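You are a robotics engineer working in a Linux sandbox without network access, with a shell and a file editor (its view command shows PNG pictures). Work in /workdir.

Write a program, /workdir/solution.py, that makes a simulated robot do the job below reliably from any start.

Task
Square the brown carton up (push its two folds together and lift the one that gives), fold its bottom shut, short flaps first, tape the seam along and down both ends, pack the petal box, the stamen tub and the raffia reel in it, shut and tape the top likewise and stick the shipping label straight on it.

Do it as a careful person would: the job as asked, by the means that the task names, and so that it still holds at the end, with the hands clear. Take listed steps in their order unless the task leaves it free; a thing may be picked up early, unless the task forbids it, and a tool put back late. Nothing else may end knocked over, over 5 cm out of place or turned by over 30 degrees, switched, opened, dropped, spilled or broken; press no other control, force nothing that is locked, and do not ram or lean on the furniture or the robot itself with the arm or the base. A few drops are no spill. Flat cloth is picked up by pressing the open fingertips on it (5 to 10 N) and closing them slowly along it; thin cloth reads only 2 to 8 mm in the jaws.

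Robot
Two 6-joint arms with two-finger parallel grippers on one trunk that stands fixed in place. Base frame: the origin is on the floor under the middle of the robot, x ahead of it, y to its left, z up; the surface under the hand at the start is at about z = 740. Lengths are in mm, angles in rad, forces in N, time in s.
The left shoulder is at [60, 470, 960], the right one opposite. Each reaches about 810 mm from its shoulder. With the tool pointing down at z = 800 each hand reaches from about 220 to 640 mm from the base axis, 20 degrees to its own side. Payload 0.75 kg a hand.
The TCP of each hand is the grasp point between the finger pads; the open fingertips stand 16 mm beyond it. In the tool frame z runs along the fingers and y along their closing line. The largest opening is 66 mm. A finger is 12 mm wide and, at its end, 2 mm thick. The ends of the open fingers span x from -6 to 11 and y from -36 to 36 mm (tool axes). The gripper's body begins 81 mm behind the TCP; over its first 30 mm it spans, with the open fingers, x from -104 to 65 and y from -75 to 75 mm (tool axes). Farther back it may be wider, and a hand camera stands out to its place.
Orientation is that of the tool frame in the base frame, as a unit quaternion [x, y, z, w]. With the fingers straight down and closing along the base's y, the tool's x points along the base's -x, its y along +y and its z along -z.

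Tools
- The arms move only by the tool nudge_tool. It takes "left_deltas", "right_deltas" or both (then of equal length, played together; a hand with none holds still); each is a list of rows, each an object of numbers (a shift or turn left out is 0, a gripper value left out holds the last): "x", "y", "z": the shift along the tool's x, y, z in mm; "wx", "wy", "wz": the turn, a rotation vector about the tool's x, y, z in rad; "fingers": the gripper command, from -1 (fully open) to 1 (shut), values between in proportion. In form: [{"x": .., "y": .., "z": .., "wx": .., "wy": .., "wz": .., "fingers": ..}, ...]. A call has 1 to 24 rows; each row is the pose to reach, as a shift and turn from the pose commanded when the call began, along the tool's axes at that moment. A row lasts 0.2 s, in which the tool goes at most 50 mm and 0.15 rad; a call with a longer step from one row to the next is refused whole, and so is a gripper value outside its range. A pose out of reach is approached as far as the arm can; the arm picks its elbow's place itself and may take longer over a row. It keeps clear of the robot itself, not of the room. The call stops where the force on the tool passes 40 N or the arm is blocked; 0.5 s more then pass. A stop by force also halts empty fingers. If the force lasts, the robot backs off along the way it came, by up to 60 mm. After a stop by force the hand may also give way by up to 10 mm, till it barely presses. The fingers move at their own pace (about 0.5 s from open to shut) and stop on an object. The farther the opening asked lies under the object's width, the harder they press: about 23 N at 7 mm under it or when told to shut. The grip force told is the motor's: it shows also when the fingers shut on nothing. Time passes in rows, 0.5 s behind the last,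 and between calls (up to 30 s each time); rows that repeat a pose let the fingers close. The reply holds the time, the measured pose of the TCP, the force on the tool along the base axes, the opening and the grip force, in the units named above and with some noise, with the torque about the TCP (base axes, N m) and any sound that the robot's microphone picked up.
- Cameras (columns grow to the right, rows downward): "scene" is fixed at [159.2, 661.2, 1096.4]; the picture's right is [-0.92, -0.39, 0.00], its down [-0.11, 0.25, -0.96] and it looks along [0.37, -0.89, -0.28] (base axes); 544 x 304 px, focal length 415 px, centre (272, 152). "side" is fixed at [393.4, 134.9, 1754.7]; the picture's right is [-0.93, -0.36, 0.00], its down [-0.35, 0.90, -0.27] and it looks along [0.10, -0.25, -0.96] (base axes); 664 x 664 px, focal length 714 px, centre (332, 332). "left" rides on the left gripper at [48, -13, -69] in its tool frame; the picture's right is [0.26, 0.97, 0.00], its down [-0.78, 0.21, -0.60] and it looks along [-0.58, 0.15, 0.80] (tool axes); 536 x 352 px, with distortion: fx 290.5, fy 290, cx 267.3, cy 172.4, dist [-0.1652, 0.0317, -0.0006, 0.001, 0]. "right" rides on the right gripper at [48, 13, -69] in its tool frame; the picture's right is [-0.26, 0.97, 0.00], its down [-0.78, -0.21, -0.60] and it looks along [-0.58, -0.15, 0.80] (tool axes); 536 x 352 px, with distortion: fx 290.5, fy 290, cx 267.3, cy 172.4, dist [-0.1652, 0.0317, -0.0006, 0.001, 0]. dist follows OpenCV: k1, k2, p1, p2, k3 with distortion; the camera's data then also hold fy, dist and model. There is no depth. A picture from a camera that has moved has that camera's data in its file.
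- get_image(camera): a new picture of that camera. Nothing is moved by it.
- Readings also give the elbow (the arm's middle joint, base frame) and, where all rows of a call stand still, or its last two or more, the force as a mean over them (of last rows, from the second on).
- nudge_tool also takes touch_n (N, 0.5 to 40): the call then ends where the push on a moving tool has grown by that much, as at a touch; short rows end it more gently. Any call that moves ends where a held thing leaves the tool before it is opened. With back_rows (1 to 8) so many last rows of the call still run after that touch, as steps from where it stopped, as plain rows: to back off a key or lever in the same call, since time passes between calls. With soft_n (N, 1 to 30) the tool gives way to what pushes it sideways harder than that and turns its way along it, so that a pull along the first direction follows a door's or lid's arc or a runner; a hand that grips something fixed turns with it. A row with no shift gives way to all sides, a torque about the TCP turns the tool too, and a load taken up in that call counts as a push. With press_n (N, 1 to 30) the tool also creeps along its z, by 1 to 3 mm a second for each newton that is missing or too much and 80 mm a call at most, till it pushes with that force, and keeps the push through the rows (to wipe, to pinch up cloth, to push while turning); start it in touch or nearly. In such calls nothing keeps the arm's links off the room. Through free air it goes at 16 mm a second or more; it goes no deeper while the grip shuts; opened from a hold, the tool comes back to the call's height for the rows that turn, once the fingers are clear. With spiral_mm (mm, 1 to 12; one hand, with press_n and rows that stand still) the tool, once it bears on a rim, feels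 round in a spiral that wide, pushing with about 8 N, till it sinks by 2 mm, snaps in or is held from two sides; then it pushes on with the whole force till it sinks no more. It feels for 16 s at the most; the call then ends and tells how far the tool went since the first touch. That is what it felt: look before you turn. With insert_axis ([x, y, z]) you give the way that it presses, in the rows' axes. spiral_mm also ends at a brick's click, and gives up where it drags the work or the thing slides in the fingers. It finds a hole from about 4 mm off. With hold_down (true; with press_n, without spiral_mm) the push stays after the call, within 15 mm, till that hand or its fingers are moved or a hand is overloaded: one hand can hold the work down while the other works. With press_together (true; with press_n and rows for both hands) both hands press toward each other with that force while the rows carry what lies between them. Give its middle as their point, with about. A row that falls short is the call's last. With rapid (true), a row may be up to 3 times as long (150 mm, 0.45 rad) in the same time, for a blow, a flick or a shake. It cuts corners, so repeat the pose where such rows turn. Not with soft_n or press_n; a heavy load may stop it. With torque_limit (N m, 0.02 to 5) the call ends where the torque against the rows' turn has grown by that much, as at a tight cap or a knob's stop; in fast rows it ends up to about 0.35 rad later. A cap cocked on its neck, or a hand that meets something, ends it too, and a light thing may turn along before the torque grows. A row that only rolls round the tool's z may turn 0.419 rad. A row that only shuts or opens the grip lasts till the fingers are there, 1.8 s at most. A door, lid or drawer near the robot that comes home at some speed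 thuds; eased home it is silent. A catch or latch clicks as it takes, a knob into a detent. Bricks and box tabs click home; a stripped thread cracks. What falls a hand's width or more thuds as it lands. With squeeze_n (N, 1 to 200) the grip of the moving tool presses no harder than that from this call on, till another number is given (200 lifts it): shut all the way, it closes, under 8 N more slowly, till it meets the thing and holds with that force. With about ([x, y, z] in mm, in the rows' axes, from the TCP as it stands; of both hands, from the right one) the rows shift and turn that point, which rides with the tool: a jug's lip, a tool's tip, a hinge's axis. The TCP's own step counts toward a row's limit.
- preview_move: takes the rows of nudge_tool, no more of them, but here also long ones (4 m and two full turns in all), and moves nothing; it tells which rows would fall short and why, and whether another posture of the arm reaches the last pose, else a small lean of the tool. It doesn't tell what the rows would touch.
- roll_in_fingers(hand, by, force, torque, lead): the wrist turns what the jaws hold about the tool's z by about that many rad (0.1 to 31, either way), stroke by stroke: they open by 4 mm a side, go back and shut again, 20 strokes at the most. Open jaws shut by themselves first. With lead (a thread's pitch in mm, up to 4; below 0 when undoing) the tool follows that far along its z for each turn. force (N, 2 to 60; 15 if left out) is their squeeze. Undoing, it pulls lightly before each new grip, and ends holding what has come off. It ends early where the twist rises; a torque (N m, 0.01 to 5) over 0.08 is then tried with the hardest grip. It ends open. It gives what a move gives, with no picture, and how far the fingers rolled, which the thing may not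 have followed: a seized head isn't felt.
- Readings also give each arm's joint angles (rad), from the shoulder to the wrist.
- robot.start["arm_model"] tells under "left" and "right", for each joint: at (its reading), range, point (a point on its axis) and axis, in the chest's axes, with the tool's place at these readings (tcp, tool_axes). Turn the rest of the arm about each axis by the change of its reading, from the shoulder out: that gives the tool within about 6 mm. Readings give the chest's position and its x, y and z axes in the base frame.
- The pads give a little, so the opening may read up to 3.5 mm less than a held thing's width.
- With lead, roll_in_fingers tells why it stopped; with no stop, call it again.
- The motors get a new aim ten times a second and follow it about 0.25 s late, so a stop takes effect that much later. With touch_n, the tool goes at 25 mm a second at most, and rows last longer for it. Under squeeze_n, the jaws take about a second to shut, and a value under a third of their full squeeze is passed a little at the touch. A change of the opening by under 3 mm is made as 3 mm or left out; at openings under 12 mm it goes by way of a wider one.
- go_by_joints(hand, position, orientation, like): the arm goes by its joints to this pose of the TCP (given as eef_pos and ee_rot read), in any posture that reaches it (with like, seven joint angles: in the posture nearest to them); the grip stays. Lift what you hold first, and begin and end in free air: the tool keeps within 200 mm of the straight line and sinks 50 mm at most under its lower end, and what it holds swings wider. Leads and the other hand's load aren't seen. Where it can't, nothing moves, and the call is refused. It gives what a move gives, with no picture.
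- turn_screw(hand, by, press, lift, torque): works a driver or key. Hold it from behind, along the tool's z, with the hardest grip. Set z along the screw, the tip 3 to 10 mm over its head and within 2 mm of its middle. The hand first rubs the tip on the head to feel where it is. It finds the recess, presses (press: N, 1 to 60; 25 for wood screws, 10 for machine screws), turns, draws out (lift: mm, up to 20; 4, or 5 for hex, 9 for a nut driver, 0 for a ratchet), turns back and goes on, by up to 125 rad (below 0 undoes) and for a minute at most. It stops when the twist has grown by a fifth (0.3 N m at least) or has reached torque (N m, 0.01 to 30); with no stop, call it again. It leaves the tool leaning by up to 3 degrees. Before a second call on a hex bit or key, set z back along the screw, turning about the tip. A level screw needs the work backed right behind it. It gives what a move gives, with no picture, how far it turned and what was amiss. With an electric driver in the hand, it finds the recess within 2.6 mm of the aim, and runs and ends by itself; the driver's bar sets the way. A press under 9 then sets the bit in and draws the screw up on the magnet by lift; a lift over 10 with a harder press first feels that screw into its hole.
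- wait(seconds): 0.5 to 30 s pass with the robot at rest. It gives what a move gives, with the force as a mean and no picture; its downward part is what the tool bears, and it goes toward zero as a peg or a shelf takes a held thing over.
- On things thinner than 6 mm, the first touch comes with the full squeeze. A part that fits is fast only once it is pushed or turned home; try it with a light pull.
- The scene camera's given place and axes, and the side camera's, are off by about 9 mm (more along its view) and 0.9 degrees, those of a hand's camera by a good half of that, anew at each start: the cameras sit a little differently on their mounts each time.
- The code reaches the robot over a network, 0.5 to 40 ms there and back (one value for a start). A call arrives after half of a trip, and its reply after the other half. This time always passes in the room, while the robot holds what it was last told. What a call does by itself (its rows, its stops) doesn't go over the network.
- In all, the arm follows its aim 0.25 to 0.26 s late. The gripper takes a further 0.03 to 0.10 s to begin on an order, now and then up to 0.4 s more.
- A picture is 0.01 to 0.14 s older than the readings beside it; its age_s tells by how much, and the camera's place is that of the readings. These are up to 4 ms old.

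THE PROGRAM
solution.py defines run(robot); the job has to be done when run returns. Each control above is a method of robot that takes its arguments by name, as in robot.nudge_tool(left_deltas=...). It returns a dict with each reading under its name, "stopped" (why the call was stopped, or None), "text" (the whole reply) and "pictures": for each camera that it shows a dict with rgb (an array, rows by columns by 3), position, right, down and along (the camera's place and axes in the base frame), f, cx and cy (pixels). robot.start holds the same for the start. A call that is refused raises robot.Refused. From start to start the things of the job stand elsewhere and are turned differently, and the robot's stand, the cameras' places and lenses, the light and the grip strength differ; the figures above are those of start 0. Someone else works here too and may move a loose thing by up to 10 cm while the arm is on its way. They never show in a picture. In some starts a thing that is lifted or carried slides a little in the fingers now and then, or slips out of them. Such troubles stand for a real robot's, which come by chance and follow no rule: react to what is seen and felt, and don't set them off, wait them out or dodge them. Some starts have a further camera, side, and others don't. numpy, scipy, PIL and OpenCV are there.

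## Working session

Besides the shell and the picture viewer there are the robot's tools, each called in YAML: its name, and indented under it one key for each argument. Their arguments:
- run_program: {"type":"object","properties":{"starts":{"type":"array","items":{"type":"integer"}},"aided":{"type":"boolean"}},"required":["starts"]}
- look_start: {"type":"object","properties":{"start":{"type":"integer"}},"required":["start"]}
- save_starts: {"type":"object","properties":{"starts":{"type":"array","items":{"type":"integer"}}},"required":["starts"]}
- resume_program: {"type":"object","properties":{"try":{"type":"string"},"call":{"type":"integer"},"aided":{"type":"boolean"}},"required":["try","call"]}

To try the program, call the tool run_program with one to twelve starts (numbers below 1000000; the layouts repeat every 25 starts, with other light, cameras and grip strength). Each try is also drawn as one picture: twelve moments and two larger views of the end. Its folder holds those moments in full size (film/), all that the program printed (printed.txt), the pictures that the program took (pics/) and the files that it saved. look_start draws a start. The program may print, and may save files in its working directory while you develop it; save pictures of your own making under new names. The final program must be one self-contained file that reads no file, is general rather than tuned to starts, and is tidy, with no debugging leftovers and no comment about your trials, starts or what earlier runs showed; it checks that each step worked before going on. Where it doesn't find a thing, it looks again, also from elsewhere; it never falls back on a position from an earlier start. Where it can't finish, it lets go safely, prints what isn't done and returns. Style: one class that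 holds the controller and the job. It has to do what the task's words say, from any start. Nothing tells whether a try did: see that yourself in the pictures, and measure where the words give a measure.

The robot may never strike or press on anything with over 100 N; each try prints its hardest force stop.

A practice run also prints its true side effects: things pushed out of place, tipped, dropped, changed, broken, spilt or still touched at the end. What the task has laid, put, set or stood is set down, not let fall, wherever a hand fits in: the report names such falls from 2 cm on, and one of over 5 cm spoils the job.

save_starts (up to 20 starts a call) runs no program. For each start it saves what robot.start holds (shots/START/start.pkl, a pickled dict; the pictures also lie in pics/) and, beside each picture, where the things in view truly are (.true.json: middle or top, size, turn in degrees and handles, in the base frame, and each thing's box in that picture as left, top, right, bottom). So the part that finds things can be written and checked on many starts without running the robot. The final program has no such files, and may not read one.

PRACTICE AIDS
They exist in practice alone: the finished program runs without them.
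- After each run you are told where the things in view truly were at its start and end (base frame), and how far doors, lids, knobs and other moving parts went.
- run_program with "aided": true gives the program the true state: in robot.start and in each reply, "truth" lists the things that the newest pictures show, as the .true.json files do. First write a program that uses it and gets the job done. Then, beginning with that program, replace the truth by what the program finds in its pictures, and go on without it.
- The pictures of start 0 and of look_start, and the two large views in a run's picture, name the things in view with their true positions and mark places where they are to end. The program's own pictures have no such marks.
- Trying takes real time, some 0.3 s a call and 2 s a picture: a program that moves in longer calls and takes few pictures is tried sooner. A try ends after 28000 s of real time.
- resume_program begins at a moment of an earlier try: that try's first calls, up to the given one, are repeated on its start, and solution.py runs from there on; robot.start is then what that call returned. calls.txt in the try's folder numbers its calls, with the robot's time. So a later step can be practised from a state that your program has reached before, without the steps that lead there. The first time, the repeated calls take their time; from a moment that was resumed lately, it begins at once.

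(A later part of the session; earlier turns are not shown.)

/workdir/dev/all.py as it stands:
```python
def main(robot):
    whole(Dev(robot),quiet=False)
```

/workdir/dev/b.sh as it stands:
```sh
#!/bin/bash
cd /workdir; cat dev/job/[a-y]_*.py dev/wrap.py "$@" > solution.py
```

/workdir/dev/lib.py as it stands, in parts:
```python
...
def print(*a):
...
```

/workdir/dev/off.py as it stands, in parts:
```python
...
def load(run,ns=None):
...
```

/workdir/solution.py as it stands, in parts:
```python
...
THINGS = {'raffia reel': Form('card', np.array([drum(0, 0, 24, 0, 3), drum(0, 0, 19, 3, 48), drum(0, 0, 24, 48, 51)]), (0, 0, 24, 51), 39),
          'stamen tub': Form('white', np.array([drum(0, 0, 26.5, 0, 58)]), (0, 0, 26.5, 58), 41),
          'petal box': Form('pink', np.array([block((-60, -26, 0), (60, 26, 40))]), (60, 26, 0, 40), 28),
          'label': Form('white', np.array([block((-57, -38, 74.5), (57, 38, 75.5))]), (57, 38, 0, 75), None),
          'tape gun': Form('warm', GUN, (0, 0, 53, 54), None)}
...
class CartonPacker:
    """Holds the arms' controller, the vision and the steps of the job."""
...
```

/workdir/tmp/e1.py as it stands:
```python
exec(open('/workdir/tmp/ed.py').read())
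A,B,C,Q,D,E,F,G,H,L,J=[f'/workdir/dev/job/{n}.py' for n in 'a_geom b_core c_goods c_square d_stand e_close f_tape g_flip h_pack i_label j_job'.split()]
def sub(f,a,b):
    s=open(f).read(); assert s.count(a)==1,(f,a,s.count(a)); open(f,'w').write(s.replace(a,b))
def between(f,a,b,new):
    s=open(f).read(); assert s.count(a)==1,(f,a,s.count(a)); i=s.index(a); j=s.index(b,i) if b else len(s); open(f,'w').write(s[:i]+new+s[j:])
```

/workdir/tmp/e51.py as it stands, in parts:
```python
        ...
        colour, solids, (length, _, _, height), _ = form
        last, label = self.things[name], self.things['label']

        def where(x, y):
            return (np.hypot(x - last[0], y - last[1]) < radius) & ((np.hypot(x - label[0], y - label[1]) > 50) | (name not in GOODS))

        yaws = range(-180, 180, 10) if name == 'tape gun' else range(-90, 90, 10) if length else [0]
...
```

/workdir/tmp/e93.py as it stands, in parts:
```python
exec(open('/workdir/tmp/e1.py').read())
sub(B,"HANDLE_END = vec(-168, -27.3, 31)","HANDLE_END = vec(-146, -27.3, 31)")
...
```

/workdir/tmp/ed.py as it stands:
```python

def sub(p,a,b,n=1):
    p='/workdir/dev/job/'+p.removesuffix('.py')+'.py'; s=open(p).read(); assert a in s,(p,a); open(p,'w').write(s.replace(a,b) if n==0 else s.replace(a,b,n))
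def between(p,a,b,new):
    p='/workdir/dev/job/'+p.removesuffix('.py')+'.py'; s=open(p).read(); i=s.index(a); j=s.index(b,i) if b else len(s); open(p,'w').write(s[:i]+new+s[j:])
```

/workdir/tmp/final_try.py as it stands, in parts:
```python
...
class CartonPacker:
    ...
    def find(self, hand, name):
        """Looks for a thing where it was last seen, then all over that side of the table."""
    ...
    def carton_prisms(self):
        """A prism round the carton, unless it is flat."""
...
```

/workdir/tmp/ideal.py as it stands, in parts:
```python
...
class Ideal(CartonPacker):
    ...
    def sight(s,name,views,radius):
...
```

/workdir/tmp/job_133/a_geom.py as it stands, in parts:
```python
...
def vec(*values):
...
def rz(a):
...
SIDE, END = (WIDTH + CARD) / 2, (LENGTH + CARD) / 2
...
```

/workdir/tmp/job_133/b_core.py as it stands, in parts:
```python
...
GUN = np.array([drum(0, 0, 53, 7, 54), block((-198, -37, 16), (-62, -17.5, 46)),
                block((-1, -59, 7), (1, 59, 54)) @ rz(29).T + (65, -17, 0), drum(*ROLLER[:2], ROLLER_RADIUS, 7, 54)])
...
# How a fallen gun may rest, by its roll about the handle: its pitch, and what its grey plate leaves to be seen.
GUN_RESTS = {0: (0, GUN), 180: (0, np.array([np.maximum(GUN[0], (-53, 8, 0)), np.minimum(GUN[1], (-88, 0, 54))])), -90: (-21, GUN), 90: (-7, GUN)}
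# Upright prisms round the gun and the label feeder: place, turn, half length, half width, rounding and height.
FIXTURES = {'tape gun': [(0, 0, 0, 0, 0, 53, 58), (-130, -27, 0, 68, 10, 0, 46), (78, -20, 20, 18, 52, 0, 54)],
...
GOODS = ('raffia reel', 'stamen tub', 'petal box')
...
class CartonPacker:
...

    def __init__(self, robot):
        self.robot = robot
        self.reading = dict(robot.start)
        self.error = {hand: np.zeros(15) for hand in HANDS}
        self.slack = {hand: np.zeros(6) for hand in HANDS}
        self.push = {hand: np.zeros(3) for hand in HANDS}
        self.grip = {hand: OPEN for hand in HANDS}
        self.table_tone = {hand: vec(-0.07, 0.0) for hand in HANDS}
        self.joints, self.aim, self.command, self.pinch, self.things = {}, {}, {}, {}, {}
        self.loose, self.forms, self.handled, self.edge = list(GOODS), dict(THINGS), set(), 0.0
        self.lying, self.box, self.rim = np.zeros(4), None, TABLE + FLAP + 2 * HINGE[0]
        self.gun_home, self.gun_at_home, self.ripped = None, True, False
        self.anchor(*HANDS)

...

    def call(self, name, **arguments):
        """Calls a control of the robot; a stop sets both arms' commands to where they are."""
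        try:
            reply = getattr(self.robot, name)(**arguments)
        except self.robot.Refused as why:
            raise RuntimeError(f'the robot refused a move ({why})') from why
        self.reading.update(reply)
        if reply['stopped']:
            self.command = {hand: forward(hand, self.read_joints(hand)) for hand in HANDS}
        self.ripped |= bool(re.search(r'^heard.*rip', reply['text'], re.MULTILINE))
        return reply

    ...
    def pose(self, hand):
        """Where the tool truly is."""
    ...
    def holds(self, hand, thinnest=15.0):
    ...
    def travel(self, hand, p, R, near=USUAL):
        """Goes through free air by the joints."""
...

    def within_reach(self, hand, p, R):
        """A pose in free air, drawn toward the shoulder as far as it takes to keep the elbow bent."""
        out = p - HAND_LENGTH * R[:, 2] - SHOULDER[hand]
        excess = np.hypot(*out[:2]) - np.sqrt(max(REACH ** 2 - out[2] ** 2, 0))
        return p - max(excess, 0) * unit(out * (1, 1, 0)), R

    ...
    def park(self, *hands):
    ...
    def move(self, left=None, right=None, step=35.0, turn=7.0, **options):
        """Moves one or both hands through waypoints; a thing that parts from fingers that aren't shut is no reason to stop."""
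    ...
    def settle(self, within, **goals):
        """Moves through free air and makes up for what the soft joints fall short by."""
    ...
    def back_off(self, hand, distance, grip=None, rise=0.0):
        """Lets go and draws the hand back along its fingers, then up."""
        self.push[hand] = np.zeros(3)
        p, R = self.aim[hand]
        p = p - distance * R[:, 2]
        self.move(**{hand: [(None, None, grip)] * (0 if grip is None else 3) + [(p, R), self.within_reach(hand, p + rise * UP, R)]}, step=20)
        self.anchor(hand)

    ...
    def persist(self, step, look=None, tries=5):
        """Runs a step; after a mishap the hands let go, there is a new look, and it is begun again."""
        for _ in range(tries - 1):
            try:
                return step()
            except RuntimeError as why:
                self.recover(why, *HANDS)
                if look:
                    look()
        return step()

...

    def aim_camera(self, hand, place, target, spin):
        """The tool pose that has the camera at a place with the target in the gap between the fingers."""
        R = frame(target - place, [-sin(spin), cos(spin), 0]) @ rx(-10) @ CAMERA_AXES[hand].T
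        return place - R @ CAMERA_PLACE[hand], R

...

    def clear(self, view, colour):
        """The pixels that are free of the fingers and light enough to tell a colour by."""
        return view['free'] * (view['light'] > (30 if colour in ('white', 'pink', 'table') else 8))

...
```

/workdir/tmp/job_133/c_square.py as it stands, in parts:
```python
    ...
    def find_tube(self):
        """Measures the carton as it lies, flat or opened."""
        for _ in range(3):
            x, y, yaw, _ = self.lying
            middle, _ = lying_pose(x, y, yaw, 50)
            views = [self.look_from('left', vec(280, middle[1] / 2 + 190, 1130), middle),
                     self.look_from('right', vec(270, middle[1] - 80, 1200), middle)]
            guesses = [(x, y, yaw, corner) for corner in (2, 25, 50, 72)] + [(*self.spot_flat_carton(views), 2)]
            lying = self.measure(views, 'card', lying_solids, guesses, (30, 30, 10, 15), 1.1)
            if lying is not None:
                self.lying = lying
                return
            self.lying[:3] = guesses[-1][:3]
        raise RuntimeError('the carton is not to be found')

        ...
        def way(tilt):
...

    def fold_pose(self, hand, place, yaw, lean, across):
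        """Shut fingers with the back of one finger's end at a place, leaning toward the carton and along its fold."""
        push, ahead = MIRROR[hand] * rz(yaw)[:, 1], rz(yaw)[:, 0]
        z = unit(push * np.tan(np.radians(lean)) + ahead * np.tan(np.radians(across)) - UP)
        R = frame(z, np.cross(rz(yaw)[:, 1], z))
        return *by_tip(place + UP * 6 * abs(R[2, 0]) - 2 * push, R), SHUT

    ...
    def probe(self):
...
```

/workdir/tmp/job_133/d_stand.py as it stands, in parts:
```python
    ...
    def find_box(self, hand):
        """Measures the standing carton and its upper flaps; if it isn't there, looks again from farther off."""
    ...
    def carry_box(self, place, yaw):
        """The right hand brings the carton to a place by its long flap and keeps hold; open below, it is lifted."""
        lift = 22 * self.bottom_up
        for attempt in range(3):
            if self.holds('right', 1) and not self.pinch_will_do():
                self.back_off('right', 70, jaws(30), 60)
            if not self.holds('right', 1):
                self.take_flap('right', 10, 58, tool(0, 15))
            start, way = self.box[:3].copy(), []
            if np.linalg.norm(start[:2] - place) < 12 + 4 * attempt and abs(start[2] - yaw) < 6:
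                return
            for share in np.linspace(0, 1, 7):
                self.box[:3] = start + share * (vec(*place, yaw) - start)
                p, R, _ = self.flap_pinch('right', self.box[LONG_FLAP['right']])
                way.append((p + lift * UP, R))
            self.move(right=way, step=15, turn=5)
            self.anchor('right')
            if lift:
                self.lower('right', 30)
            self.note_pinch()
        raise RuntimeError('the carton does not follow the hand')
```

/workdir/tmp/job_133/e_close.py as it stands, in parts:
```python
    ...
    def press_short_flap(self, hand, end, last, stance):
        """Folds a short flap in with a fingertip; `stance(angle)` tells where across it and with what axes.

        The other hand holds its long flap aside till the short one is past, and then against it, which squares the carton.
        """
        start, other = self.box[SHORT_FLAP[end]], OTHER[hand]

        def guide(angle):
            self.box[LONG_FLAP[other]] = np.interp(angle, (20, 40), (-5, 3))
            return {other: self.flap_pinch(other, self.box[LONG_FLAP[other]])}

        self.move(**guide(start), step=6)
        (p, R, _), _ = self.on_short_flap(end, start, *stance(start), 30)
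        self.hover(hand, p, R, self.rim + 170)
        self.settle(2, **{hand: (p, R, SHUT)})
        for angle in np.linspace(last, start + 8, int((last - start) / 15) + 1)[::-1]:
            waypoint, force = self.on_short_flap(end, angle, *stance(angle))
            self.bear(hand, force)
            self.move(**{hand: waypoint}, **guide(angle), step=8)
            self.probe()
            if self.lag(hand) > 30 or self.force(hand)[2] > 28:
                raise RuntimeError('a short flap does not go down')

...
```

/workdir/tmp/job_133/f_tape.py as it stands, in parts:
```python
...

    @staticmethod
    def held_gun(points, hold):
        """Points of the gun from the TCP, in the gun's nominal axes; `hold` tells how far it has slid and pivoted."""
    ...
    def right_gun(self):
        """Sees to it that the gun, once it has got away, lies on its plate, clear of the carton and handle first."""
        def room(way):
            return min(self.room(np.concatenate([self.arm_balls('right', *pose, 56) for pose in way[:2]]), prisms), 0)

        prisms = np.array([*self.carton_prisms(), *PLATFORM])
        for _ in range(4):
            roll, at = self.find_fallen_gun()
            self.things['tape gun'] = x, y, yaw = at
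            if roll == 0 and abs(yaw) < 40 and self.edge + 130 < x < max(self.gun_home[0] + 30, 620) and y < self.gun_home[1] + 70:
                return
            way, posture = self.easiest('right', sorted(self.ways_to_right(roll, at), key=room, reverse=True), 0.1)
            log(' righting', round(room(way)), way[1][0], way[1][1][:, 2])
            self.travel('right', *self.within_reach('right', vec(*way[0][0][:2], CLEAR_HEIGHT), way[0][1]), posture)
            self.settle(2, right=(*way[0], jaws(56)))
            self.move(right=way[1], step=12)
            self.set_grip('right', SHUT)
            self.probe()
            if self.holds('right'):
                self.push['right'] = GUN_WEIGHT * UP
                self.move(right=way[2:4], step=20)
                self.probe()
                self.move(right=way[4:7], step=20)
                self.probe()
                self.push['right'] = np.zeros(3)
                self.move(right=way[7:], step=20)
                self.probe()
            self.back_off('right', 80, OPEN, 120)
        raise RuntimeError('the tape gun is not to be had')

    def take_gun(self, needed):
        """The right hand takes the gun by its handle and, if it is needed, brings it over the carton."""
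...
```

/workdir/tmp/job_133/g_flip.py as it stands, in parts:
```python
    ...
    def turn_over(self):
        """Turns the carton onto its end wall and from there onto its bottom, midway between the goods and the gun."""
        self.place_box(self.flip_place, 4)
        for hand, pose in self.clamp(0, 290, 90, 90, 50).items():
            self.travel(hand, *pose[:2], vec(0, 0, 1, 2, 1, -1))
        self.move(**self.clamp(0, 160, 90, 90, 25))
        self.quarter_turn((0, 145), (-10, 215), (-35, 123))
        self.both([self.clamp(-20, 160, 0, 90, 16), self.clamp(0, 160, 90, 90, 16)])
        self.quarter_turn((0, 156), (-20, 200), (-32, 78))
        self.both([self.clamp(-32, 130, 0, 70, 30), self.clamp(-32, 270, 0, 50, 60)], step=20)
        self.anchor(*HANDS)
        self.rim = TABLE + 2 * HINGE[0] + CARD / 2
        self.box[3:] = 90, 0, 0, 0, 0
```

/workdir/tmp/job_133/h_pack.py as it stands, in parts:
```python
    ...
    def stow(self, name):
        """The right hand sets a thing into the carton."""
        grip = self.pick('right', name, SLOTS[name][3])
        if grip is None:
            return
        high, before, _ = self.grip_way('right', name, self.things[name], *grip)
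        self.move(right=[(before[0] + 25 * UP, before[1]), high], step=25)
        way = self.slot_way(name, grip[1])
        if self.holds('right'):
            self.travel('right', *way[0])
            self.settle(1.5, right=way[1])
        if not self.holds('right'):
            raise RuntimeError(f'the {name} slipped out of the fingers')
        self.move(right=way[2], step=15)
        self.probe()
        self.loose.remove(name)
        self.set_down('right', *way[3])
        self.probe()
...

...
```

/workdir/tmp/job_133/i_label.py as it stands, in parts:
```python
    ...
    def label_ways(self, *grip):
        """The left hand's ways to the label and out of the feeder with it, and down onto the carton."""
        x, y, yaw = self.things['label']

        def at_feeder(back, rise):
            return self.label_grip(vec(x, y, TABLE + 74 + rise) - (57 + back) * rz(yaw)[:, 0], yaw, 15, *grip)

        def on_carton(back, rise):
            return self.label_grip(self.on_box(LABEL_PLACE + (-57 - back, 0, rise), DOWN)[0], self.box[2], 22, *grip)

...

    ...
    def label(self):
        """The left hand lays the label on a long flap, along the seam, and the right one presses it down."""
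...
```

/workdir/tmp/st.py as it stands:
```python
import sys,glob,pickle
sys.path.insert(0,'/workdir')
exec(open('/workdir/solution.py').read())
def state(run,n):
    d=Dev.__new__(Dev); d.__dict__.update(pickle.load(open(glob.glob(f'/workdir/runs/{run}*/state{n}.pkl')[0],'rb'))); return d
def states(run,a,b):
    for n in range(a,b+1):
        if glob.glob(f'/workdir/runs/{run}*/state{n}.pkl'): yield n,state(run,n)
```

```bash
cd /workdir; f(){ grep -vE "^  s|^ last" runs/133_start$1/out.txt | sed -E 's/np\.float(32|64)\(([-0-9]+)\.[0-9]*\)/\2/g; s/array//g' | cut -c1-200; }; f 300 | grep -A14 '^\[997\]' | tail -12;  for s in 303 311 301; do echo $s; f $s | grep -A12 '^== 9' | tail -10; done; cat tmp/q1.py; python3 tmp/q1.py 133_start300 936 948 left
```

```text
[1024] l p=467,115,1038 e=0,0,2 F=2,-1,2 r p=428,-222,901 e=0,-2,0 F=4,3,-2 w=2.3 w 92 B 90 90 90 90 T -0 -0 0 46 (421,-215,793 160 90)
[1030] l p=329,-140,918 e=7,3,1 F=-3,10,0 r p=426,-226,901 e=-1,-2,0 F=4,4,-2 w=2.3 w 92 B 90 ? 90 90 T -4 -0 0 46 (421,-216,792 160 90)
[1032] l p=344,-144,910 e=8,4,0 F=-3,10,0 r p=428,-222,901 e=0,-2,0 F=-6,-6,2 w=2.3 w 92 B 90 ? 90 90 T 1 -0 0 46 (421,-215,793 160 90)
[1034] l p=354,-150,902 e=5,3,2 F=-7,15,2 r p=431,-221,900 e=2,-4,-1 F=-3,-8,0 w=2.6 w 92 B 90 ? 90 90 T 1 -0 0 47 (424,-216,793 161 90)
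[1036] l p=361,-155,893 e=3,1,6 F=-8,15,6 r p=433,-221,901 e=3,-4,0 F=-2,-8,-1 w=2.6 w 92 B 90 90 90 90 T 1 -0 0 57 (425,-217,792 161 90)
[1038] l p=365,-157,887 e=5,0,15 F=-3,6,11 r p=432,-222,900 e=3,-5,-1 F=-2,-6,3 w=2.6 w 92 B 90 90 90 ? T 1 -0 0 65 (425,-217,792 161 90)
[1040] l p=368,-158,878 e=8,0,21 F=-2,2,14 r p=433,-222,901 e=4,-5,0 F=-2,-7,3 w=2.6 w 92 B 90 90 90 ? T 1 -0 0 72 (426,-217,792 161 90)
[1042] l p=367,-153,842 e=6,4,-1 F=1,0,5 r p=432,-220,901 e=2,-3,0 F=-2,-5,0 w=2.3 w 92 B 90 90 90 ? T 3 -0 0 108 (424,-216,792 160 90)
[1062] l p=406,-17,905 e=2,2,-1 F=1,-5,-2 w=2.6 r p=549,-213,918 e=1,-1,-4 F=11,1,-1 w 92 B 90 90 90 90 T 1 -4 12 54 (422,-211,794 159 91)
[1064] l p=404,-18,905 e=2,3,0 F=-7,13,4 w=2.6 r p=537,-203,919 e=2,-3,1 F=-4,-6,2 w 92 B 90 90 90 90 T 1 -3 18 54 (420,-210,793 159 90)
[1066] l p=402,-25,906 e=1,2,1 F=-8,15,4 w=2.6 r p=529,-195,914 e=5,-8,3 F=-2,-9,2 w 92 B 90 90 90 ? T 1 2 26 54 (421,-212,792 159 90)
[1068] l p=402,-25,906 e=1,2,1 F=-8,16,4 w=2.6 r p=522,-186,907 e=8,-9,7 F=-2,-10,6 w 92 B 90 90 90 ? T 1 1 37 54 (421,-212,792 159 90)
303
[989] l p=306,-136,920 e=3,0,1 F=-4,7,1 r p=421,-226,901 e=0,-2,0 F=5,3,-2 w=2.6 w 90 B 90 90 90 90 T -4 0 0 6 (421,-217,792 160 90)
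[991] l p=319,-144,917 e=-1,-2,3 F=-7,11,1 r p=425,-227,901 e=3,-4,0 F=-2,-7,-3 w=2.6 w 90 B 90 90 90 90 T -2 0 0 15 (424,-218,793 160 90)
[993] l p=333,-149,908 e=-3,-1,2 F=-7,10,4 r p=427,-222,902 e=3,-4,0 F=-1,-7,-2 w=2.6 w 90 B 90 ? 90 90 T 2 0 0 29 (425,-218,793 160 90)
[995] l p=346,-154,897 e=-2,-1,4 F=-8,11,4 r p=427,-221,902 e=3,-4,1 F=-1,-7,-2 w=2.6 w 90 B 90 ? 90 90 T 2 0 0 46 (425,-218,793 160 90)
[997] l p=356,-154,882 e=4,0,7 F=-3,7,6 r p=426,-219,901 e=2,-2,0 F=-4,-5,-4 w=2.6 w 90 B 90 90 90 90 T 3 0 0 65 (423,-215,793 159 90)
[999] l p=357,-154,865 e=5,1,6 F=0,4,6 r p=425,-218,901 e=1,-1,0 F=-5,-4,-2 w=2.6 w 90 B 90 90 ? 90 T 3 0 0 84 (423,-214,793 159 90)
[1001] l p=357,-154,846 e=3,1,3 F=0,5,7 r p=424,-217,901 e=0,0,0 F=-4,-4,-4 w=2.6 w 90 B 90 90 ? 90 T 3 0 0 104 (423,-214,793 159 90)
[1021] l p=397,-13,906 e=2,1,1 F=0,-4,-2 w=2.6 r p=539,-210,917 e=0,0,-5 F=11,1,-1 w 90 B ? 90 90 90 T 1 -4 12 52 (418,-209,793 157 90)
[1023] l p=395,-14,908 e=0,1,3 F=-4,10,-1 w=2.7 r p=527,-201,919 e=2,-3,1 F=-6,-7,1 w 90 B ? 90 90 90 T 1 -3 19 52 (417,-208,793 157 90)
[1025] l p=393,-21,907 e=0,0,2 F=-6,13,4 w=2.6 r p=516,-189,913 e=3,-3,1 F=-3,-7,2 w 90 B ? 90 90 90 T 1 3 31 52 (418,-210,792 158 90)
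311
[881] l p=312,-142,922 e=2,1,4 F=-6,11,-1 r p=426,-229,899 e=-1,-3,-1 F=5,2,-4 w=2.3 w 91 B 90 90 90 ? T -4 0 0 6 (417,-225,793 160 90)
[883] l p=326,-149,919 e=-1,-1,5 F=-8,12,1 r p=430,-228,901 e=3,-3,1 F=-3,-7,-3 w=2.3 w 91 B 90 90 90 ? T -3 0 0 15 (422,-226,795 159 91)
[885] l p=342,-156,911 e=-1,-2,6 F=-8,12,2 r p=433,-222,901 e=4,-3,1 F=-2,-7,-2 w=2.3 w 91 B 90 90 90 ? T 2 0 0 29 (422,-225,795 159 91)
[887] l p=354,-160,901 e=-1,-1,8 F=-7,9,4 r p=433,-221,901 e=4,-3,1 F=-3,-6,-3 w=2.3 w 91 B 90 90 90 ? T 2 0 0 43 (422,-224,794 159 91)
[889] l p=363,-160,885 e=4,0,9 F=-5,9,6 r p=431,-220,900 e=2,-1,-1 F=-4,-4,-4 w=2.3 w 91 B 90 90 90 ? T 2 0 0 60 (421,-222,793 159 90)
[891] l p=366,-161,870 e=6,-1,12 F=3,-4,6 r p=431,-219,900 e=2,0,-1 F=-6,-4,-4 w=2.3 w 91 B 90 90 90 ? T 2 0 0 75 (420,-221,793 159 90)
[893] l p=365,-160,846 e=4,1,4 F=-2,5,5 r p=431,-218,900 e=1,1,0 F=-3,-3,-4 w=2.3 w 91 B 90 90 90 ? T 2 0 0 99 (420,-220,793 159 90)
[916] l p=406,-17,909 e=2,2,4 F=1,-4,-1 w=2.6 r p=549,-215,919 e=1,-2,-3 F=12,2,0 w 91 B 90 90 90 ? T 1 -4 10 50 (418,-218,795 158 91)
[918] l p=404,-18,909 e=0,2,3 F=-5,9,-1 w=2.6 r p=539,-206,920 e=4,-5,2 F=-6,-7,0 w 91 B 90 90 90 ? T 1 -3 16 50 (416,-217,794 158 90)
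[920] l p=401,-25,909 e=0,1,3 F=-5,12,2 w=2.6 r p=527,-196,914 e=4,-6,3 F=-3,-8,1 w 91 B 90 90 90 ? T 1 2 26 50 (416,-217,793 158 90)
301
[817] l p=278,-142,918 e=1,2,0 F=-5,11,1 r p=390,-229,899 e=0,-1,-2 F=5,3,-2 w=2.5 w 90 B 90 90 90 90 T -4 -0 0 7 (385,-224,792 160 90)
[819] l p=292,-150,915 e=-2,0,0 F=-6,12,1 r p=393,-228,901 e=3,-2,-1 F=-1,-7,-2 w=2.5 w 90 B 90 90 90 90 T -3 -0 0 18 (389,-225,793 159 90)
[821] l p=307,-157,906 e=-3,0,1 F=-6,12,2 r p=395,-223,901 e=3,-3,-1 F=0,-8,-2 w=2.2 w 90 B 90 90 90 90 T 2 -0 0 34 (389,-225,794 159 90)
[823] l p=321,-161,895 e=-1,0,2 F=-7,11,4 r p=396,-222,901 e=4,-2,0 F=-1,-6,-1 w=2.2 w 90 B 90 ? 90 90 T 2 -0 0 52 (389,-224,794 159 90)
[825] l p=328,-161,879 e=3,0,4 F=-4,7,5 r p=395,-220,900 e=2,0,-1 F=-1,-4,-2 w=2.5 w 90 B 90 90 90 90 T 2 -0 0 70 (388,-222,793 159 90)
[827] l p=331,-162,864 e=5,0,5 F=0,-2,6 r p=394,-220,900 e=2,0,-2 F=-2,-4,-2 w=2.5 w 90 B 90 90 ? 90 T 2 -0 0 86 (387,-221,793 159 90)
[829] l p=330,-160,842 e=3,3,-1 F=-1,6,6 r p=393,-219,899 e=1,1,-2 F=-2,-4,-2 w=2.5 w 90 B 90 90 ? 90 T 2 -0 0 109 (386,-220,793 159 90)
[851] l p=367,-18,913 e=1,1,8 F=0,-4,-2 w=2.5 r p=511,-216,917 e=1,-2,-4 F=10,1,-1 w 90 B ? 90 90 90 T 1 -4 12 54 (382,-216,794 158 91)
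[853] l p=365,-19,912 e=1,1,7 F=-4,12,0 w=2.5 r p=499,-205,920 e=3,-3,1 F=-3,-7,2 w 90 B ? 90 90 90 T 1 -3 18 54 (381,-216,793 158 90)
[855] l p=362,-26,913 e=0,0,8 F=-4,12,2 w=2.5 r p=488,-193,913 e=4,-3,2 F=-3,-8,1 w 90 B ? 90 90 90 T 1 2 29 54 (381,-217,792 158 90)
exec(open('/workdir/tmp/st.py').read())
for n,d in states(sys.argv[1],int(sys.argv[2]),int(sys.argv[3])):
    print(n,*[f'| {h[0]} p={I(d.pose(h)[0])} e={I(d.pose(h)[0]-d.aim[h][0])} F={I(d.force(h))} w={d.opening(h):.0f} q={np.round(d.joints[h],2).tolist()}' for h in (sys.argv[4:] or HANDS)])
936 | l p=321,-145,916 e=-3,-2,2 F=-6,12,2 w=0 q=[1.23, 0.72, 1.19, -0.48, 0.46, 0.62]
937 | l p=335,-151,909 e=-5,-2,4 F=-7,12,3 w=0 q=[1.21, 0.77, 1.13, -0.43, 0.46, 0.56]
938 | l p=335,-151,909 e=-5,-2,4 F=-7,12,3 w=0 q=[1.21, 0.77, 1.13, -0.43, 0.46, 0.56]
939 | l p=348,-157,901 e=-4,-3,8 F=-11,17,7 w=0 q=[1.19, 0.82, 1.07, -0.4, 0.46, 0.53]
940 | l p=348,-157,901 e=-4,-3,8 F=-11,17,7 w=0 q=[1.19, 0.82, 1.07, -0.4, 0.46, 0.53]
941 | l p=354,-159,893 e=-1,-4,17 F=-7,10,11 w=0 q=[1.18, 0.85, 1.07, -0.42, 0.43, 0.55]
942 | l p=354,-159,893 e=-1,-4,17 F=-7,10,11 w=0 q=[1.18, 0.85, 1.07, -0.42, 0.43, 0.55]
943 | l p=358,-161,886 e=2,-6,27 F=-3,5,15 w=0 q=[1.18, 0.88, 1.07, -0.45, 0.4, 0.58]
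944 | l p=358,-161,886 e=2,-6,27 F=-3,5,15 w=0 q=[1.18, 0.88, 1.07, -0.45, 0.4, 0.58]
945 | l p=363,-162,875 e=5,-7,32 F=-3,7,17 w=0 q=[1.18, 0.91, 1.07, -0.48, 0.37, 0.61]
946 | l p=363,-162,875 e=5,-7,32 F=-3,7,17 w=0 q=[1.18, 0.91, 1.07, -0.48, 0.37, 0.61]
947 | l p=363,-162,875 e=5,-7,32 F=-3,7,17 w=0 q=[1.18, 0.91, 1.07, -0.48, 0.37, 0.61]
```

View /workdir/runs/133_start300/p945.png

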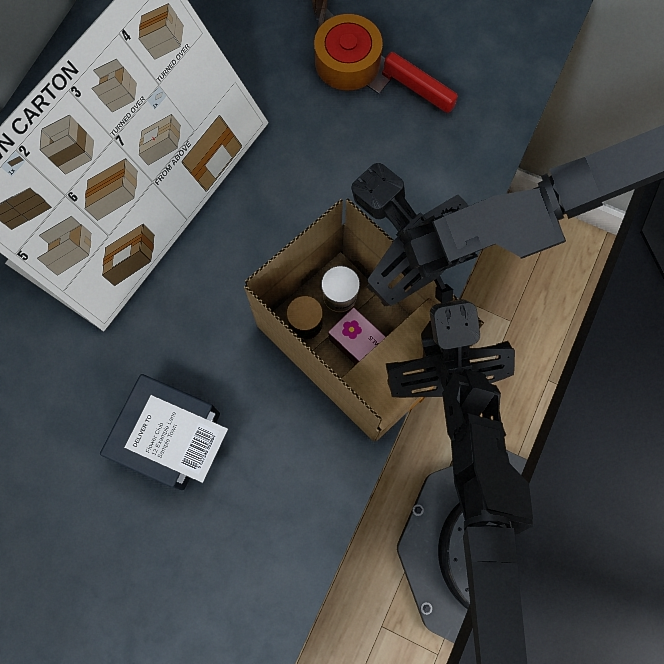

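```bash
cd /workdir; for f in runs/1[0-3]*/out.txt; do awk -v f=$(dirname $f | xargs basename) '/^== /{step=$2} /held thing left/{t=$0; getline n1; getline n2; printf "%s after-step %s %s || %s\n", f, step, substr(t,1,60), substr(n2,1,130)}' $f; done | grep -E "MISHAP|TRACE" | cut -c1-240 | tail -40; echo; grep -l thud runs/12[3-9]*/out.txt runs/133*/out.txt; grep -c "held thing left" runs/126*/out.txt runs/133*/out.txt runs/123*/out.txt | tr '\n' ' '
```

```text
122_start117 after-step 3   TEXT 156 ['stopped in row 4 (right hand): the held thing l || MISHAP an arm was stopped on its way ['stand_up', 'take_tube', 'move', 'move', 'check_stop']
123_start200 after-step 9   TEXT 1004 ['stopped in row 4 (left hand): the held thing l || TRACE KeyError('left') 
123_start210 after-step 5   TEXT 344 ['stopped in row 3 (left hand): the held thing le || TRACE KeyError('left') 
123_start215 after-step 1   TEXT 96 ['stopped in row 4 (left hand): the held thing lef || MISHAP an arm was stopped on its way ['clear_goods', 'shift', 'move', 'move', 'check_stop']
126_start213 after-step 8   TEXT 956 ['stopped in row 5 (right hand): the held thing l || MISHAP an arm was stopped on its way ['pack_next', 'stow', 'move', 'move', 'check_stop']
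126_start214 after-step 6   TEXT 528 ['stopped in row 21 (right hand): the held thing  || MISHAP an arm was stopped on its way ['return_gun', 'move', 'move', 'check_stop']
126_start215 after-step 6   TEXT 532 ['stopped in row 1 (right hand): the held thing l || MISHAP an arm was stopped on its way ['return_gun', 'move', 'move', 'check_stop']
126_start224 after-step 10   TEXT 1247 ['stopped in row 12 (right hand): the held thing || MISHAP an arm was stopped on its way ['take_gun', 'move', 'move', 'check_stop']
130_start10 after-step    TEXT 114 ['stopped in row 24 (right hand): the held thing  || TRACE RuntimeError('an arm was stopped on its way') 
130_start4 after-step    TEXT 118 ['stopped in row 7 (right hand): the held thing l || TRACE RuntimeError('an arm was stopped on its way') 
131_start214 after-step    TEXT 573 ['heard: thud', 'stopped in row 15 (right hand):  || TRACE RuntimeError('an arm was stopped on its way') 
132_start214 after-step    TEXT 977 ['stopped in row 13 (right hand): the held thing  || MISHAP an arm was stopped on its way ['take_gun', 'right_gun', 'move', 'move', 'check_stop']

runs/126_start220/out.txt
runs/129_start10/out.txt
runs/129_start4/out.txt
runs/129_start8/out.txt
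runs/133_start319/out.txt
runs/126_start204/out.txt:0 runs/126_start205/out.txt:0 runs/126_start209/out.txt:1 runs/126_start213/out.txt:1 runs/126_start214/out.txt:1 runs/126_start215/out.txt:2 runs/126_start216/out.txt:1 runs/126_start218/out.txt:1 runs/126_start220/out.txt:0 runs/126_start221/out.txt:0 runs/126_start222/out.txt:1 runs/126_start224/out.txt:1 runs/133_start300/out.txt:3 runs/133_start301/out.txt:0 runs/133_start302/out.txt:1 runs/133_start303/out.txt:2 runs/133_start304/out.txt:2 runs/133_start305/out.txt:1 runs/133_start306/out.txt:0 runs/133_start307/out.txt:0 runs/133_start311/out.txt:1 runs/133_start318/out.txt:0 runs/133_start319/out.txt:0 runs/133_start323/out.txt:0 runs/123_start200/out.txt:1 runs/123_start202/out.txt:0 runs/123_start204/out.txt:0 runs/123_start205/out.txt:0 runs/123_start208/out.txt:1 runs/123_start209/out.txt:0 runs/123_start210/out.txt:1 runs/123_start211/out.txt:0 runs/123_start212/out.txt:0 runs/123_start215/out.txt:2 runs/123_start217/out.txt:1 runs/123_start219/out.txt:0 
```

```bash
cd /workdir
python3 - <<'E'
exec(open('/workdir/tmp/e1.py').read())
sub(E,"np.interp(angle, (20, 40), (-5, 3))","np.interp(angle, (20, 40), (-5, 3 * self.bottom_up))")
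sub(E,"The other hand holds its long flap aside till the short one is past, and then against it, which squares the carton.","The other hand holds its long flap aside till the short one is past, and then against it, which squares an open tube.")
sub(B,"""        p = p - distance * R[:, 2]
        self.move(""","""        if distance:
            p, _ = self.within_reach(hand, p - distance * R[:, 2], R)
        self.move(""")
sub(L,'''"""The left hand's ways to the label and out of the feeder with it, and down onto the carton."""''','''"""The left hand's ways to the label and out of the feeder with it, and down onto the carton.

        A slanted pinch skews the label as it bends down, which the hand's heading makes up for.
        """''')
sub(L,"DOWN)[0], self.box[2], 22, *grip)","DOWN)[0], self.box[2] - grip[0] / 15, 22, *grip)")
sub(H,'''"""The right hand sets a thing into the carton."""''','''"""The right hand sets a thing into the carton; one that gets away over the opening ends there all the same."""''')
sub(H,"""        if self.holds('right'):
            self.travel('right', *way[0])
            self.settle(1.5, right=way[1])
        if not self.holds('right'):
            raise RuntimeError(f'the {name} slipped out of the fingers')
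        self.move(right=way[2], step=15)
        self.probe()
        self.loose.remove(name)
""","""        try:
            if self.holds('right'):
                self.travel('right', *way[0])
                self.settle(1.5, right=way[1])
                self.move(right=way[2], step=15)
            if not self.holds('right'):
                raise RuntimeError(f'the {name} slipped out of the fingers')
        finally:
            over = (self.pose('right')[0] - vec(*self.box[:2], 0)) @ rz(self.box[2])
            if abs(over[0]) < END - 15 and abs(over[1]) < SIDE - 15:
                self.loose.remove(name)
        self.probe()
""")
sub(G,"""        self.box[3:] = 90, 0, 0, 0, 0
""","""        self.box[3:] = 90, 0, 0, 0, 0
        self.park('left')
        self.find_box('right')
""")
sub(J,"except RuntimeError as why:","except (RuntimeError, ValueError) as why:")
E
grep -n "def let_go" -A3 dev/job/b_core.py; grep -n "back_off(" dev/job/*.py | cut -c1-170; python3 tmp/ideal.py 5 0 1 2 5 9 11 14 17 19 22 2>&1 | cut -c1-300; python3 dev/final.py tmp/clean.py; wc tmp/clean.py; python3 -m pyflakes tmp/clean.py 2>&1 | head; awk 'length>160' tmp/clean.py | wc -l
```

```text
295:    def let_go(self, *hands):
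296-        """After a mishap: sets down what the hands hold and takes them away."""
297-        for hand in hands:
298-            self.push[hand] = np.zeros(3)
dev/job/b_core.py:286:    def back_off(self, hand, distance, grip=None, rise=0.0):
dev/job/b_core.py:307:                self.back_off(hand, 75, jaws(min(self.opening(hand) + 30, 66)), max(CLEAR_HEIGHT - self.aim[hand][0][2], 20))
dev/job/c_square.py:52:        self.back_off('right', 0, None, 120)
dev/job/d_stand.py:138:                self.back_off('right', 70, jaws(30), 60)
dev/job/e_close.py:41:            self.back_off(hand, 65, jaws(44), 90)
dev/job/e_close.py:145:        self.back_off('right', 0, None, 150)
dev/job/e_close.py:164:        self.back_off('right', 0, None, 150)
dev/job/e_close.py:185:        self.back_off('right', 70, jaws(30), 60)
dev/job/f_tape.py:102:            self.back_off('right', 80, OPEN, 120)
dev/job/f_tape.py:198:        self.back_off('right', 0, OPEN, 120)
dev/job/f_tape.py:291:        self.back_off('left', 30, None, 90)
dev/job/f_tape.py:296:        self.back_off('left', 30, None, 90)
dev/job/h_pack.py:57:        self.back_off('right', 70, jaws(30), 100)
dev/job/i_label.py:78:        self.back_off('right', 0, None, 130)
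0 446,-135 672,-559,-13 DET hover<press_short_flap:0.15 pick<stow:0.15 shift<clear_goods:0.15 shift<pack_next:0.15 shove<place_box:0.15
1 410,-135 626,-611,0 DET pick<stow:0.15 shove<place_box:0.15
2 410,-135 545,-615,0 DET pick<stow:0.15 shove<place_box:0.15
5 410,-135 562,-616,-14 DET pick<stow:0.15 shift<clear_goods:0.15 shove<place_box:0.15
9 410,-135 543,-436,0 DET shove<place_box:0.15
11 450,-135 626,-450,0 DET hover<press_short_flap:0.15 pick<stow:0.15 shove<place_box:0.15
14 410,-135 557,-556,0 DET pick<stow:0.15 shove<place_box:0.15
17 450,-135 617,-546,0 DET hover<press_short_flap:0.15 pick<stow:0.15 shift<pack_next:0.15 shove<place_box:0.15
19 410,-135 495,-565,0 DET pick<stow:0.15 shove<place_box:0.15
22 410,-135 504,-404,0 DET shove<place_box:0.15
  2046  13390 106826 tmp/clean.py
python3.13: No module named pyflakes
0
```

```bash
cd /workdir; python3 - <<'E'
import ast,re,builtins
src=open('tmp/clean.py').read(); t=ast.parse(src)
defs={n.name for n in ast.walk(t) if isinstance(n,ast.FunctionDef)}
for d in sorted(defs):
    if len(re.findall(r'\b'+d+r'\b',src))<2: print('unused def',d)
for n in t.body:
    if isinstance(n,ast.Assign):
        for x in ast.walk(n.targets[0]):
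            if isinstance(x,ast.Name) and len(re.findall(r'\b'+x.id+r'\b',src))<2: print('unused const',x.id)
for f in ast.walk(t):
    if isinstance(f,ast.FunctionDef):
        st={x.id for x in ast.walk(f) if isinstance(x,ast.Name) and isinstance(x.ctx,ast.Store)}|{a.arg for a in f.args.args}
        ld={x.id for x in ast.walk(f) if isinstance(x,ast.Name) and isinstance(x.ctx,ast.Load)}
        if st-ld-{'_'}: print('unused var',f.name,st-ld-{'_'})
allst={x.id for x in ast.walk(t) if isinstance(x,ast.Name) and isinstance(x.ctx,ast.Store)}|{a.arg for a in ast.walk(t) if isinstance(a,ast.arg)}|defs|set(dir(builtins))
print({x.id for x in ast.walk(t) if isinstance(x,ast.Name)}-allst)
at=set(re.findall(r'self\.(\w+)',src)); init=src[src.index('def __init__'):src.index('def call')]
print('attrs not in init',[a for a in at if a not in defs and 'self.'+a not in init])
E
tail -32 tmp/clean.py; grep -n -B1 -A1 '^$' tmp/clean.py | grep -c xxxx; grep -nE "print\(|open\(" tmp/clean.py
```

```text
unused def __init__
unused var within_reach {'self'}
unused var aim_camera {'self'}
unused var clear {'self'}
unused var fold_pose {'self'}
unused var take_gun {'attempt'}
{'collections', 'functools', 'contextlib', 'cv2', 're', 'itertools', 'np', 'Rotation', 'CartonPacker'}
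attrs not in init ['work', 'middle', 'hold', 'flip_place']
            raise RuntimeError('the label does not lie straight on the carton')

    # ------------------------------------------------------------ the job

    def steps(self):
        """The job's steps, each with its parts."""
        def again(step, look=None):
            return functools.partial(self.persist, step, look)

        return [('find the things', [again(self.calibrate), again(self.survey), again(self.clear_goods, self.find_goods)]),
                ('square the carton up', [again(self.square, self.find_tube)]),
                ('fold its bottom shut', [again(self.stand_up, self.find_fallen_tube), again(self.stiffen), again(self.fold_shut)]),
                ('tape its bottom', [self.tape]),
                ('pack the goods', [self.turn_over, self.pack]),
                ('fold its top shut', [again(self.fold_shut)]),
                ('tape its top', [self.tape]),
                ('stick the label on', [again(self.label)])]

    def do_job(self):
        steps = self.steps()
        try:
            while steps:
                for part in steps[0][1]:
                    part()
                steps.pop(0)
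        except (RuntimeError, ValueError) as why:
            self.let_go(*HANDS)
            print(f'Stopped because {why}. Not done: {", ".join(name for name, _ in steps)}.')


def run(robot):
    CartonPacker(robot).do_job()
0
591:        print(f'Trying again because {why}.')
1142:    def break_open(self, rise):
1168:        if self.break_open(rise):
2042:            print(f'Stopped because {why}. Not done: {", ".join(name for name, _ in steps)}.')
```

```bash
cd /workdir; python3 - <<'E'
exec(open('/workdir/tmp/e1.py').read())
sub(C,"""        last, label = self.things[name], self.things['label']

        def where(x, y):
            return (np.hypot(x - last[0], y - last[1]) < radius) & ((np.hypot(x - label[0], y - label[1]) > 50) | (name not in GOODS))
""","""        last = self.things[name]
        taken = [(*carton[:2], 90) for carton in self.carton_prisms()] + [(*self.things['label'][:2], 50)] * (name in GOODS)

        def where(x, y):
            return np.all([np.hypot(x - last[0], y - last[1]) < radius, *(np.hypot(x - a, y - b) > size for a, b, size in taken)], 0)
""")
sub(B,"    def within_reach(self, hand, p, R):","    @staticmethod\n    def within_reach(hand, p, R):")
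sub(B,"    def aim_camera(self, hand, place, target, spin):","    @staticmethod\n    def aim_camera(hand, place, target, spin):")
sub(B,"    def clear(self, view, colour):","    @staticmethod\n    def clear(view, colour):")
sub(Q,"    def fold_pose(self, hand, place, yaw, lean, across):","    @staticmethod\n    def fold_pose(hand, place, yaw, lean, across):")
sub(F,"""        for attempt in range(3):
            self.find('right', 'tape gun')""","""        for _ in range(3):
            self.find('right', 'tape gun')""")
sub(B,"        self.gun_home, self.gun_at_home, self.ripped = None, True, False\n","        self.middle = self.work = self.flip_place = self.gun = self.hold = self.gun_home = None\n        self.gun_at_home, self.ripped = True, False\n")
sub(B,"GUN_RESTS = {0: (0, GUN), 180: (0, np.array([np.maximum(GUN[0], (-53, 8, 0)), np.minimum(GUN[1], (-88, 0, 54))])), -90: (-21, GUN), 90: (-7, GUN)}",
"GUN_RESTS = {0: (0, GUN), 180: (0, np.array([np.maximum(GUN[0], (-53, 8, 0)), np.minimum(GUN[1], (-88, 0, 54))])),\n             -90: (-21, GUN), 90: (-7, GUN)}")
E
cat dev/off.py | sed -n 5,60p; ls runs/133_start300 | grep -c view
```

```text
class Replay:
    def __init__(s,r): s.start=r
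    def get_image(s,camera): return s.start
def load(run,ns=None):
    run=glob.glob(f'/workdir/runs/{run}*')[0]
    ns=ns or sorted(int(re.findall(r'view(\d+)',f)[0]) for f in glob.glob(run+'/view*.pkl')); V=[]
    for n in ns:
        D=pickle.load(open(f'{run}/view{n}.pkl','rb')); d=CartonPacker(Replay(D['reading'])); h=list(D['reading']['pictures'])[0]
        v=d.view(h); v['n']=n; v['truth']=D['truth']; V.append(v); d.error=D['error']; d.table_tone=D['tone']
    return d,V
def picture(v):
    g=np.exp(np.stack([v['tone'][...,1],0*v['light'],v['tone'][...,0]],-1)); g=g/g.mean(2,keepdims=True)*(v['light'][...,None]+4)-4
    return (255*np.clip(g/255,0,1)**0.8).astype(np.uint8)
def overlay(d,v,solids,colour=None,cam=None,zoom=1):
    im=cv2.resize(picture(v),None,fx=zoom,fy=zoom); cam=cam or d.camera(v); m=outline(cam,solids)
    if not len(m): return im
    px=locate(cam,solids,m); o=find_edges(d.shows(v,colour),d.clear(v,colour),px,m[:,3:],3) if colour else np.zeros(len(m))
    for p,k in zip(px,o): cv2.circle(im,tuple(np.round(((p+.5)*zoom-.5)*16).astype(int)),16,(0,255,0) if abs(k)<1.5 else (0,0,255),-1,shift=4)
    return im
sys.path.insert(0,'/workdir/tmp'); from mont import mont
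150
```

```bash
cd /workdir; cat tmp/st.py; grep -n "== 8" runs/133_start300/out.txt | cut -c1-60; ls runs/133_start300 | grep view | sed 's/view//; s/.pkl//' | sort -n | tr '\n' ' '
```

```text
import sys,glob,pickle
sys.path.insert(0,'/workdir')
exec(open('/workdir/solution.py').read())
def state(run,n):
    d=Dev.__new__(Dev); d.__dict__.update(pickle.load(open(glob.glob(f'/workdir/runs/{run}*/state{n}.pkl')[0],'rb'))); return d
def states(run,a,b):
    for n in range(a,b+1):
        if glob.glob(f'/workdir/runs/{run}*/state{n}.pkl'): yield n,state(run,n)
173:== 8 turn_over [633] t=692 w 92 B 90 90 90 90 T 1 -0 0 0
3 5 8 11 14 17 20 23 26 29 33 36 39 42 45 48 51 54 59 62 65 69 72 75 78 85 109 112 117 139 142 153 156 159 160 206 210 214 237 240 266 269 282 285 310 313 389 392 395 398 400 411 416 421 428 467 470 489 492 507 510 519 522 524 537 543 548 555 577 580 599 602 639 642 645 648 651 654 658 680 683 686 689 692 695 700 703 712 744 747 750 753 761 788 791 794 797 801 804 810 840 843 848 872 875 879 882 887 911 914 922 925 959 962 973 976 1007 1010 1020 1023 1047 1050 1130 1133 1136 1139 1141 1151 1155 1160 1167 1204 1207 1225 1228 1243 1246 1255 1258 1260 1271 1275 1280 1287 1309 1312 1318 1321 1379 1382 
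```

```bash
cd /workdir; bash dev/b.sh dev/all.py; python3 - <<'E'
exec(open('/workdir/dev/off.py').read())
def st(n):
    d=CartonPacker.__new__(CartonPacker); d.__dict__.update(pickle.load(open(f'/workdir/runs/133_start300/state{n}.pkl','rb'))); d.forms=dict(THINGS); return d
for ns,names in (([639,642],['raffia reel']),([645,648],['stamen tub']),([651,654],['petal box']),([1318,1321],['label']),([395,398],['tape gun']),([69,72,75,78],['label',*GOODS]),([1379,1382],['label'])):
    _,V=load('133_start300',ns); d=st(ns[-1])
    for n in names: print(ns,n,d.sight(n,V,130 if ns[0]<1370 else 500) ,d.things[n]) if ns[0]!=69 else print(n,d.sight(n,V,330),d.things[n])
E
python3 tmp/ideal.py 7 4 6 10 12 2>&1 | cut -c1-200; python3 dev/final.py; cp solution.py tmp/clean_v1.py; cp -r dev/job tmp/job_v1
```

```text
  spot raffia reel [566. 212.   0.] 0.83
  seen card [567.  212.8   9. ] 60 0
  spot raffia reel [566. 212.   0.] 0.79
  seen card [567.7 221.2   1.6] 25 33
[639, 642] raffia reel True [567.  212.8   9. ]
  spot stamen tub [490. 232.   0.] 0.81
  seen white [489.7 229.9   0.1] 30 24
[645, 648] stamen tub True [489.7 229.9   0.1]
  spot petal box [430. 132.  30.] 0.85
  seen pink [431.6 131.2  30.5] 86 0
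[651, 654] petal box True [431.6 131.2  30.5]
  spot label [610. 100.   0.] 0.83
  seen white [611.1 104.9   2. ] 68 34
[1318, 1321] label True [611.1 104.9   2. ]
  spot tape gun [ 666. -560.  -10.] 0.66
  seen warm [ 672.1 -561.   -13.2] 176 49
[395, 398] tape gun True [ 672.1 -561.   -13.2]
  spot label [610. 104.   0.] 0.86
  seen white [611.2 104.3   2.4] 105 3
label True [611.2 104.3   2.4]
  spot raffia reel [530. 112.   0.] 0.75
  seen card [531.1 112.8  -0. ] 92 10
raffia reel True [531.1 112.8  -0. ]
  spot stamen tub [494. 228.   0.] 0.84
  seen white [494.2 228.8   9.4] 53 27
stamen tub True [494.2 228.8   9.4]
  spot petal box [446. 124. -90.] 0.83
  seen pink [450.3 123.2 -87.6] 98 10
petal box True [450.3 123.2 -87.6]
  spot label [ 746. -172.  -30.] 0.49
  seen white [ 752.1 -167.2  -16.6] 19 50
[1379, 1382] label False [611.1 104.9   2. ]
4 410,-135 591,-591,0 1:look_at.r.limit=0.06 7:find_box.r.limit=0.06 7:hold_seam.r.limit=0.06 9:find_box.r.limit=0.06 10:find_box.r.limit=0.06 DET pick<stow:0.15 shove<place_box:0.15
6 450,-135 609,-599,0 7:find_box.r.limit=0.06 DET hover<press_short_flap:0.15 pick<stow:0.15
10 410,-135 554,-504,0 7:find_box.r.limit=0.06 7:hold_seam.r.limit=0.06 9:find_box.r.limit=0.06 DET pick<stow:0.15 shove<place_box:0.15
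12 410,-135 586,-481,0 1:look_at.r.limit=0.06 7:find_box.r.limit=0.06 7:hold_seam.r.limit=0.06 9:find_box.r.limit=0.06 DET pick<stow:0.15 shift<clear_goods:0.15 shift<pack_next:0.15 shove<place_box:0.
```

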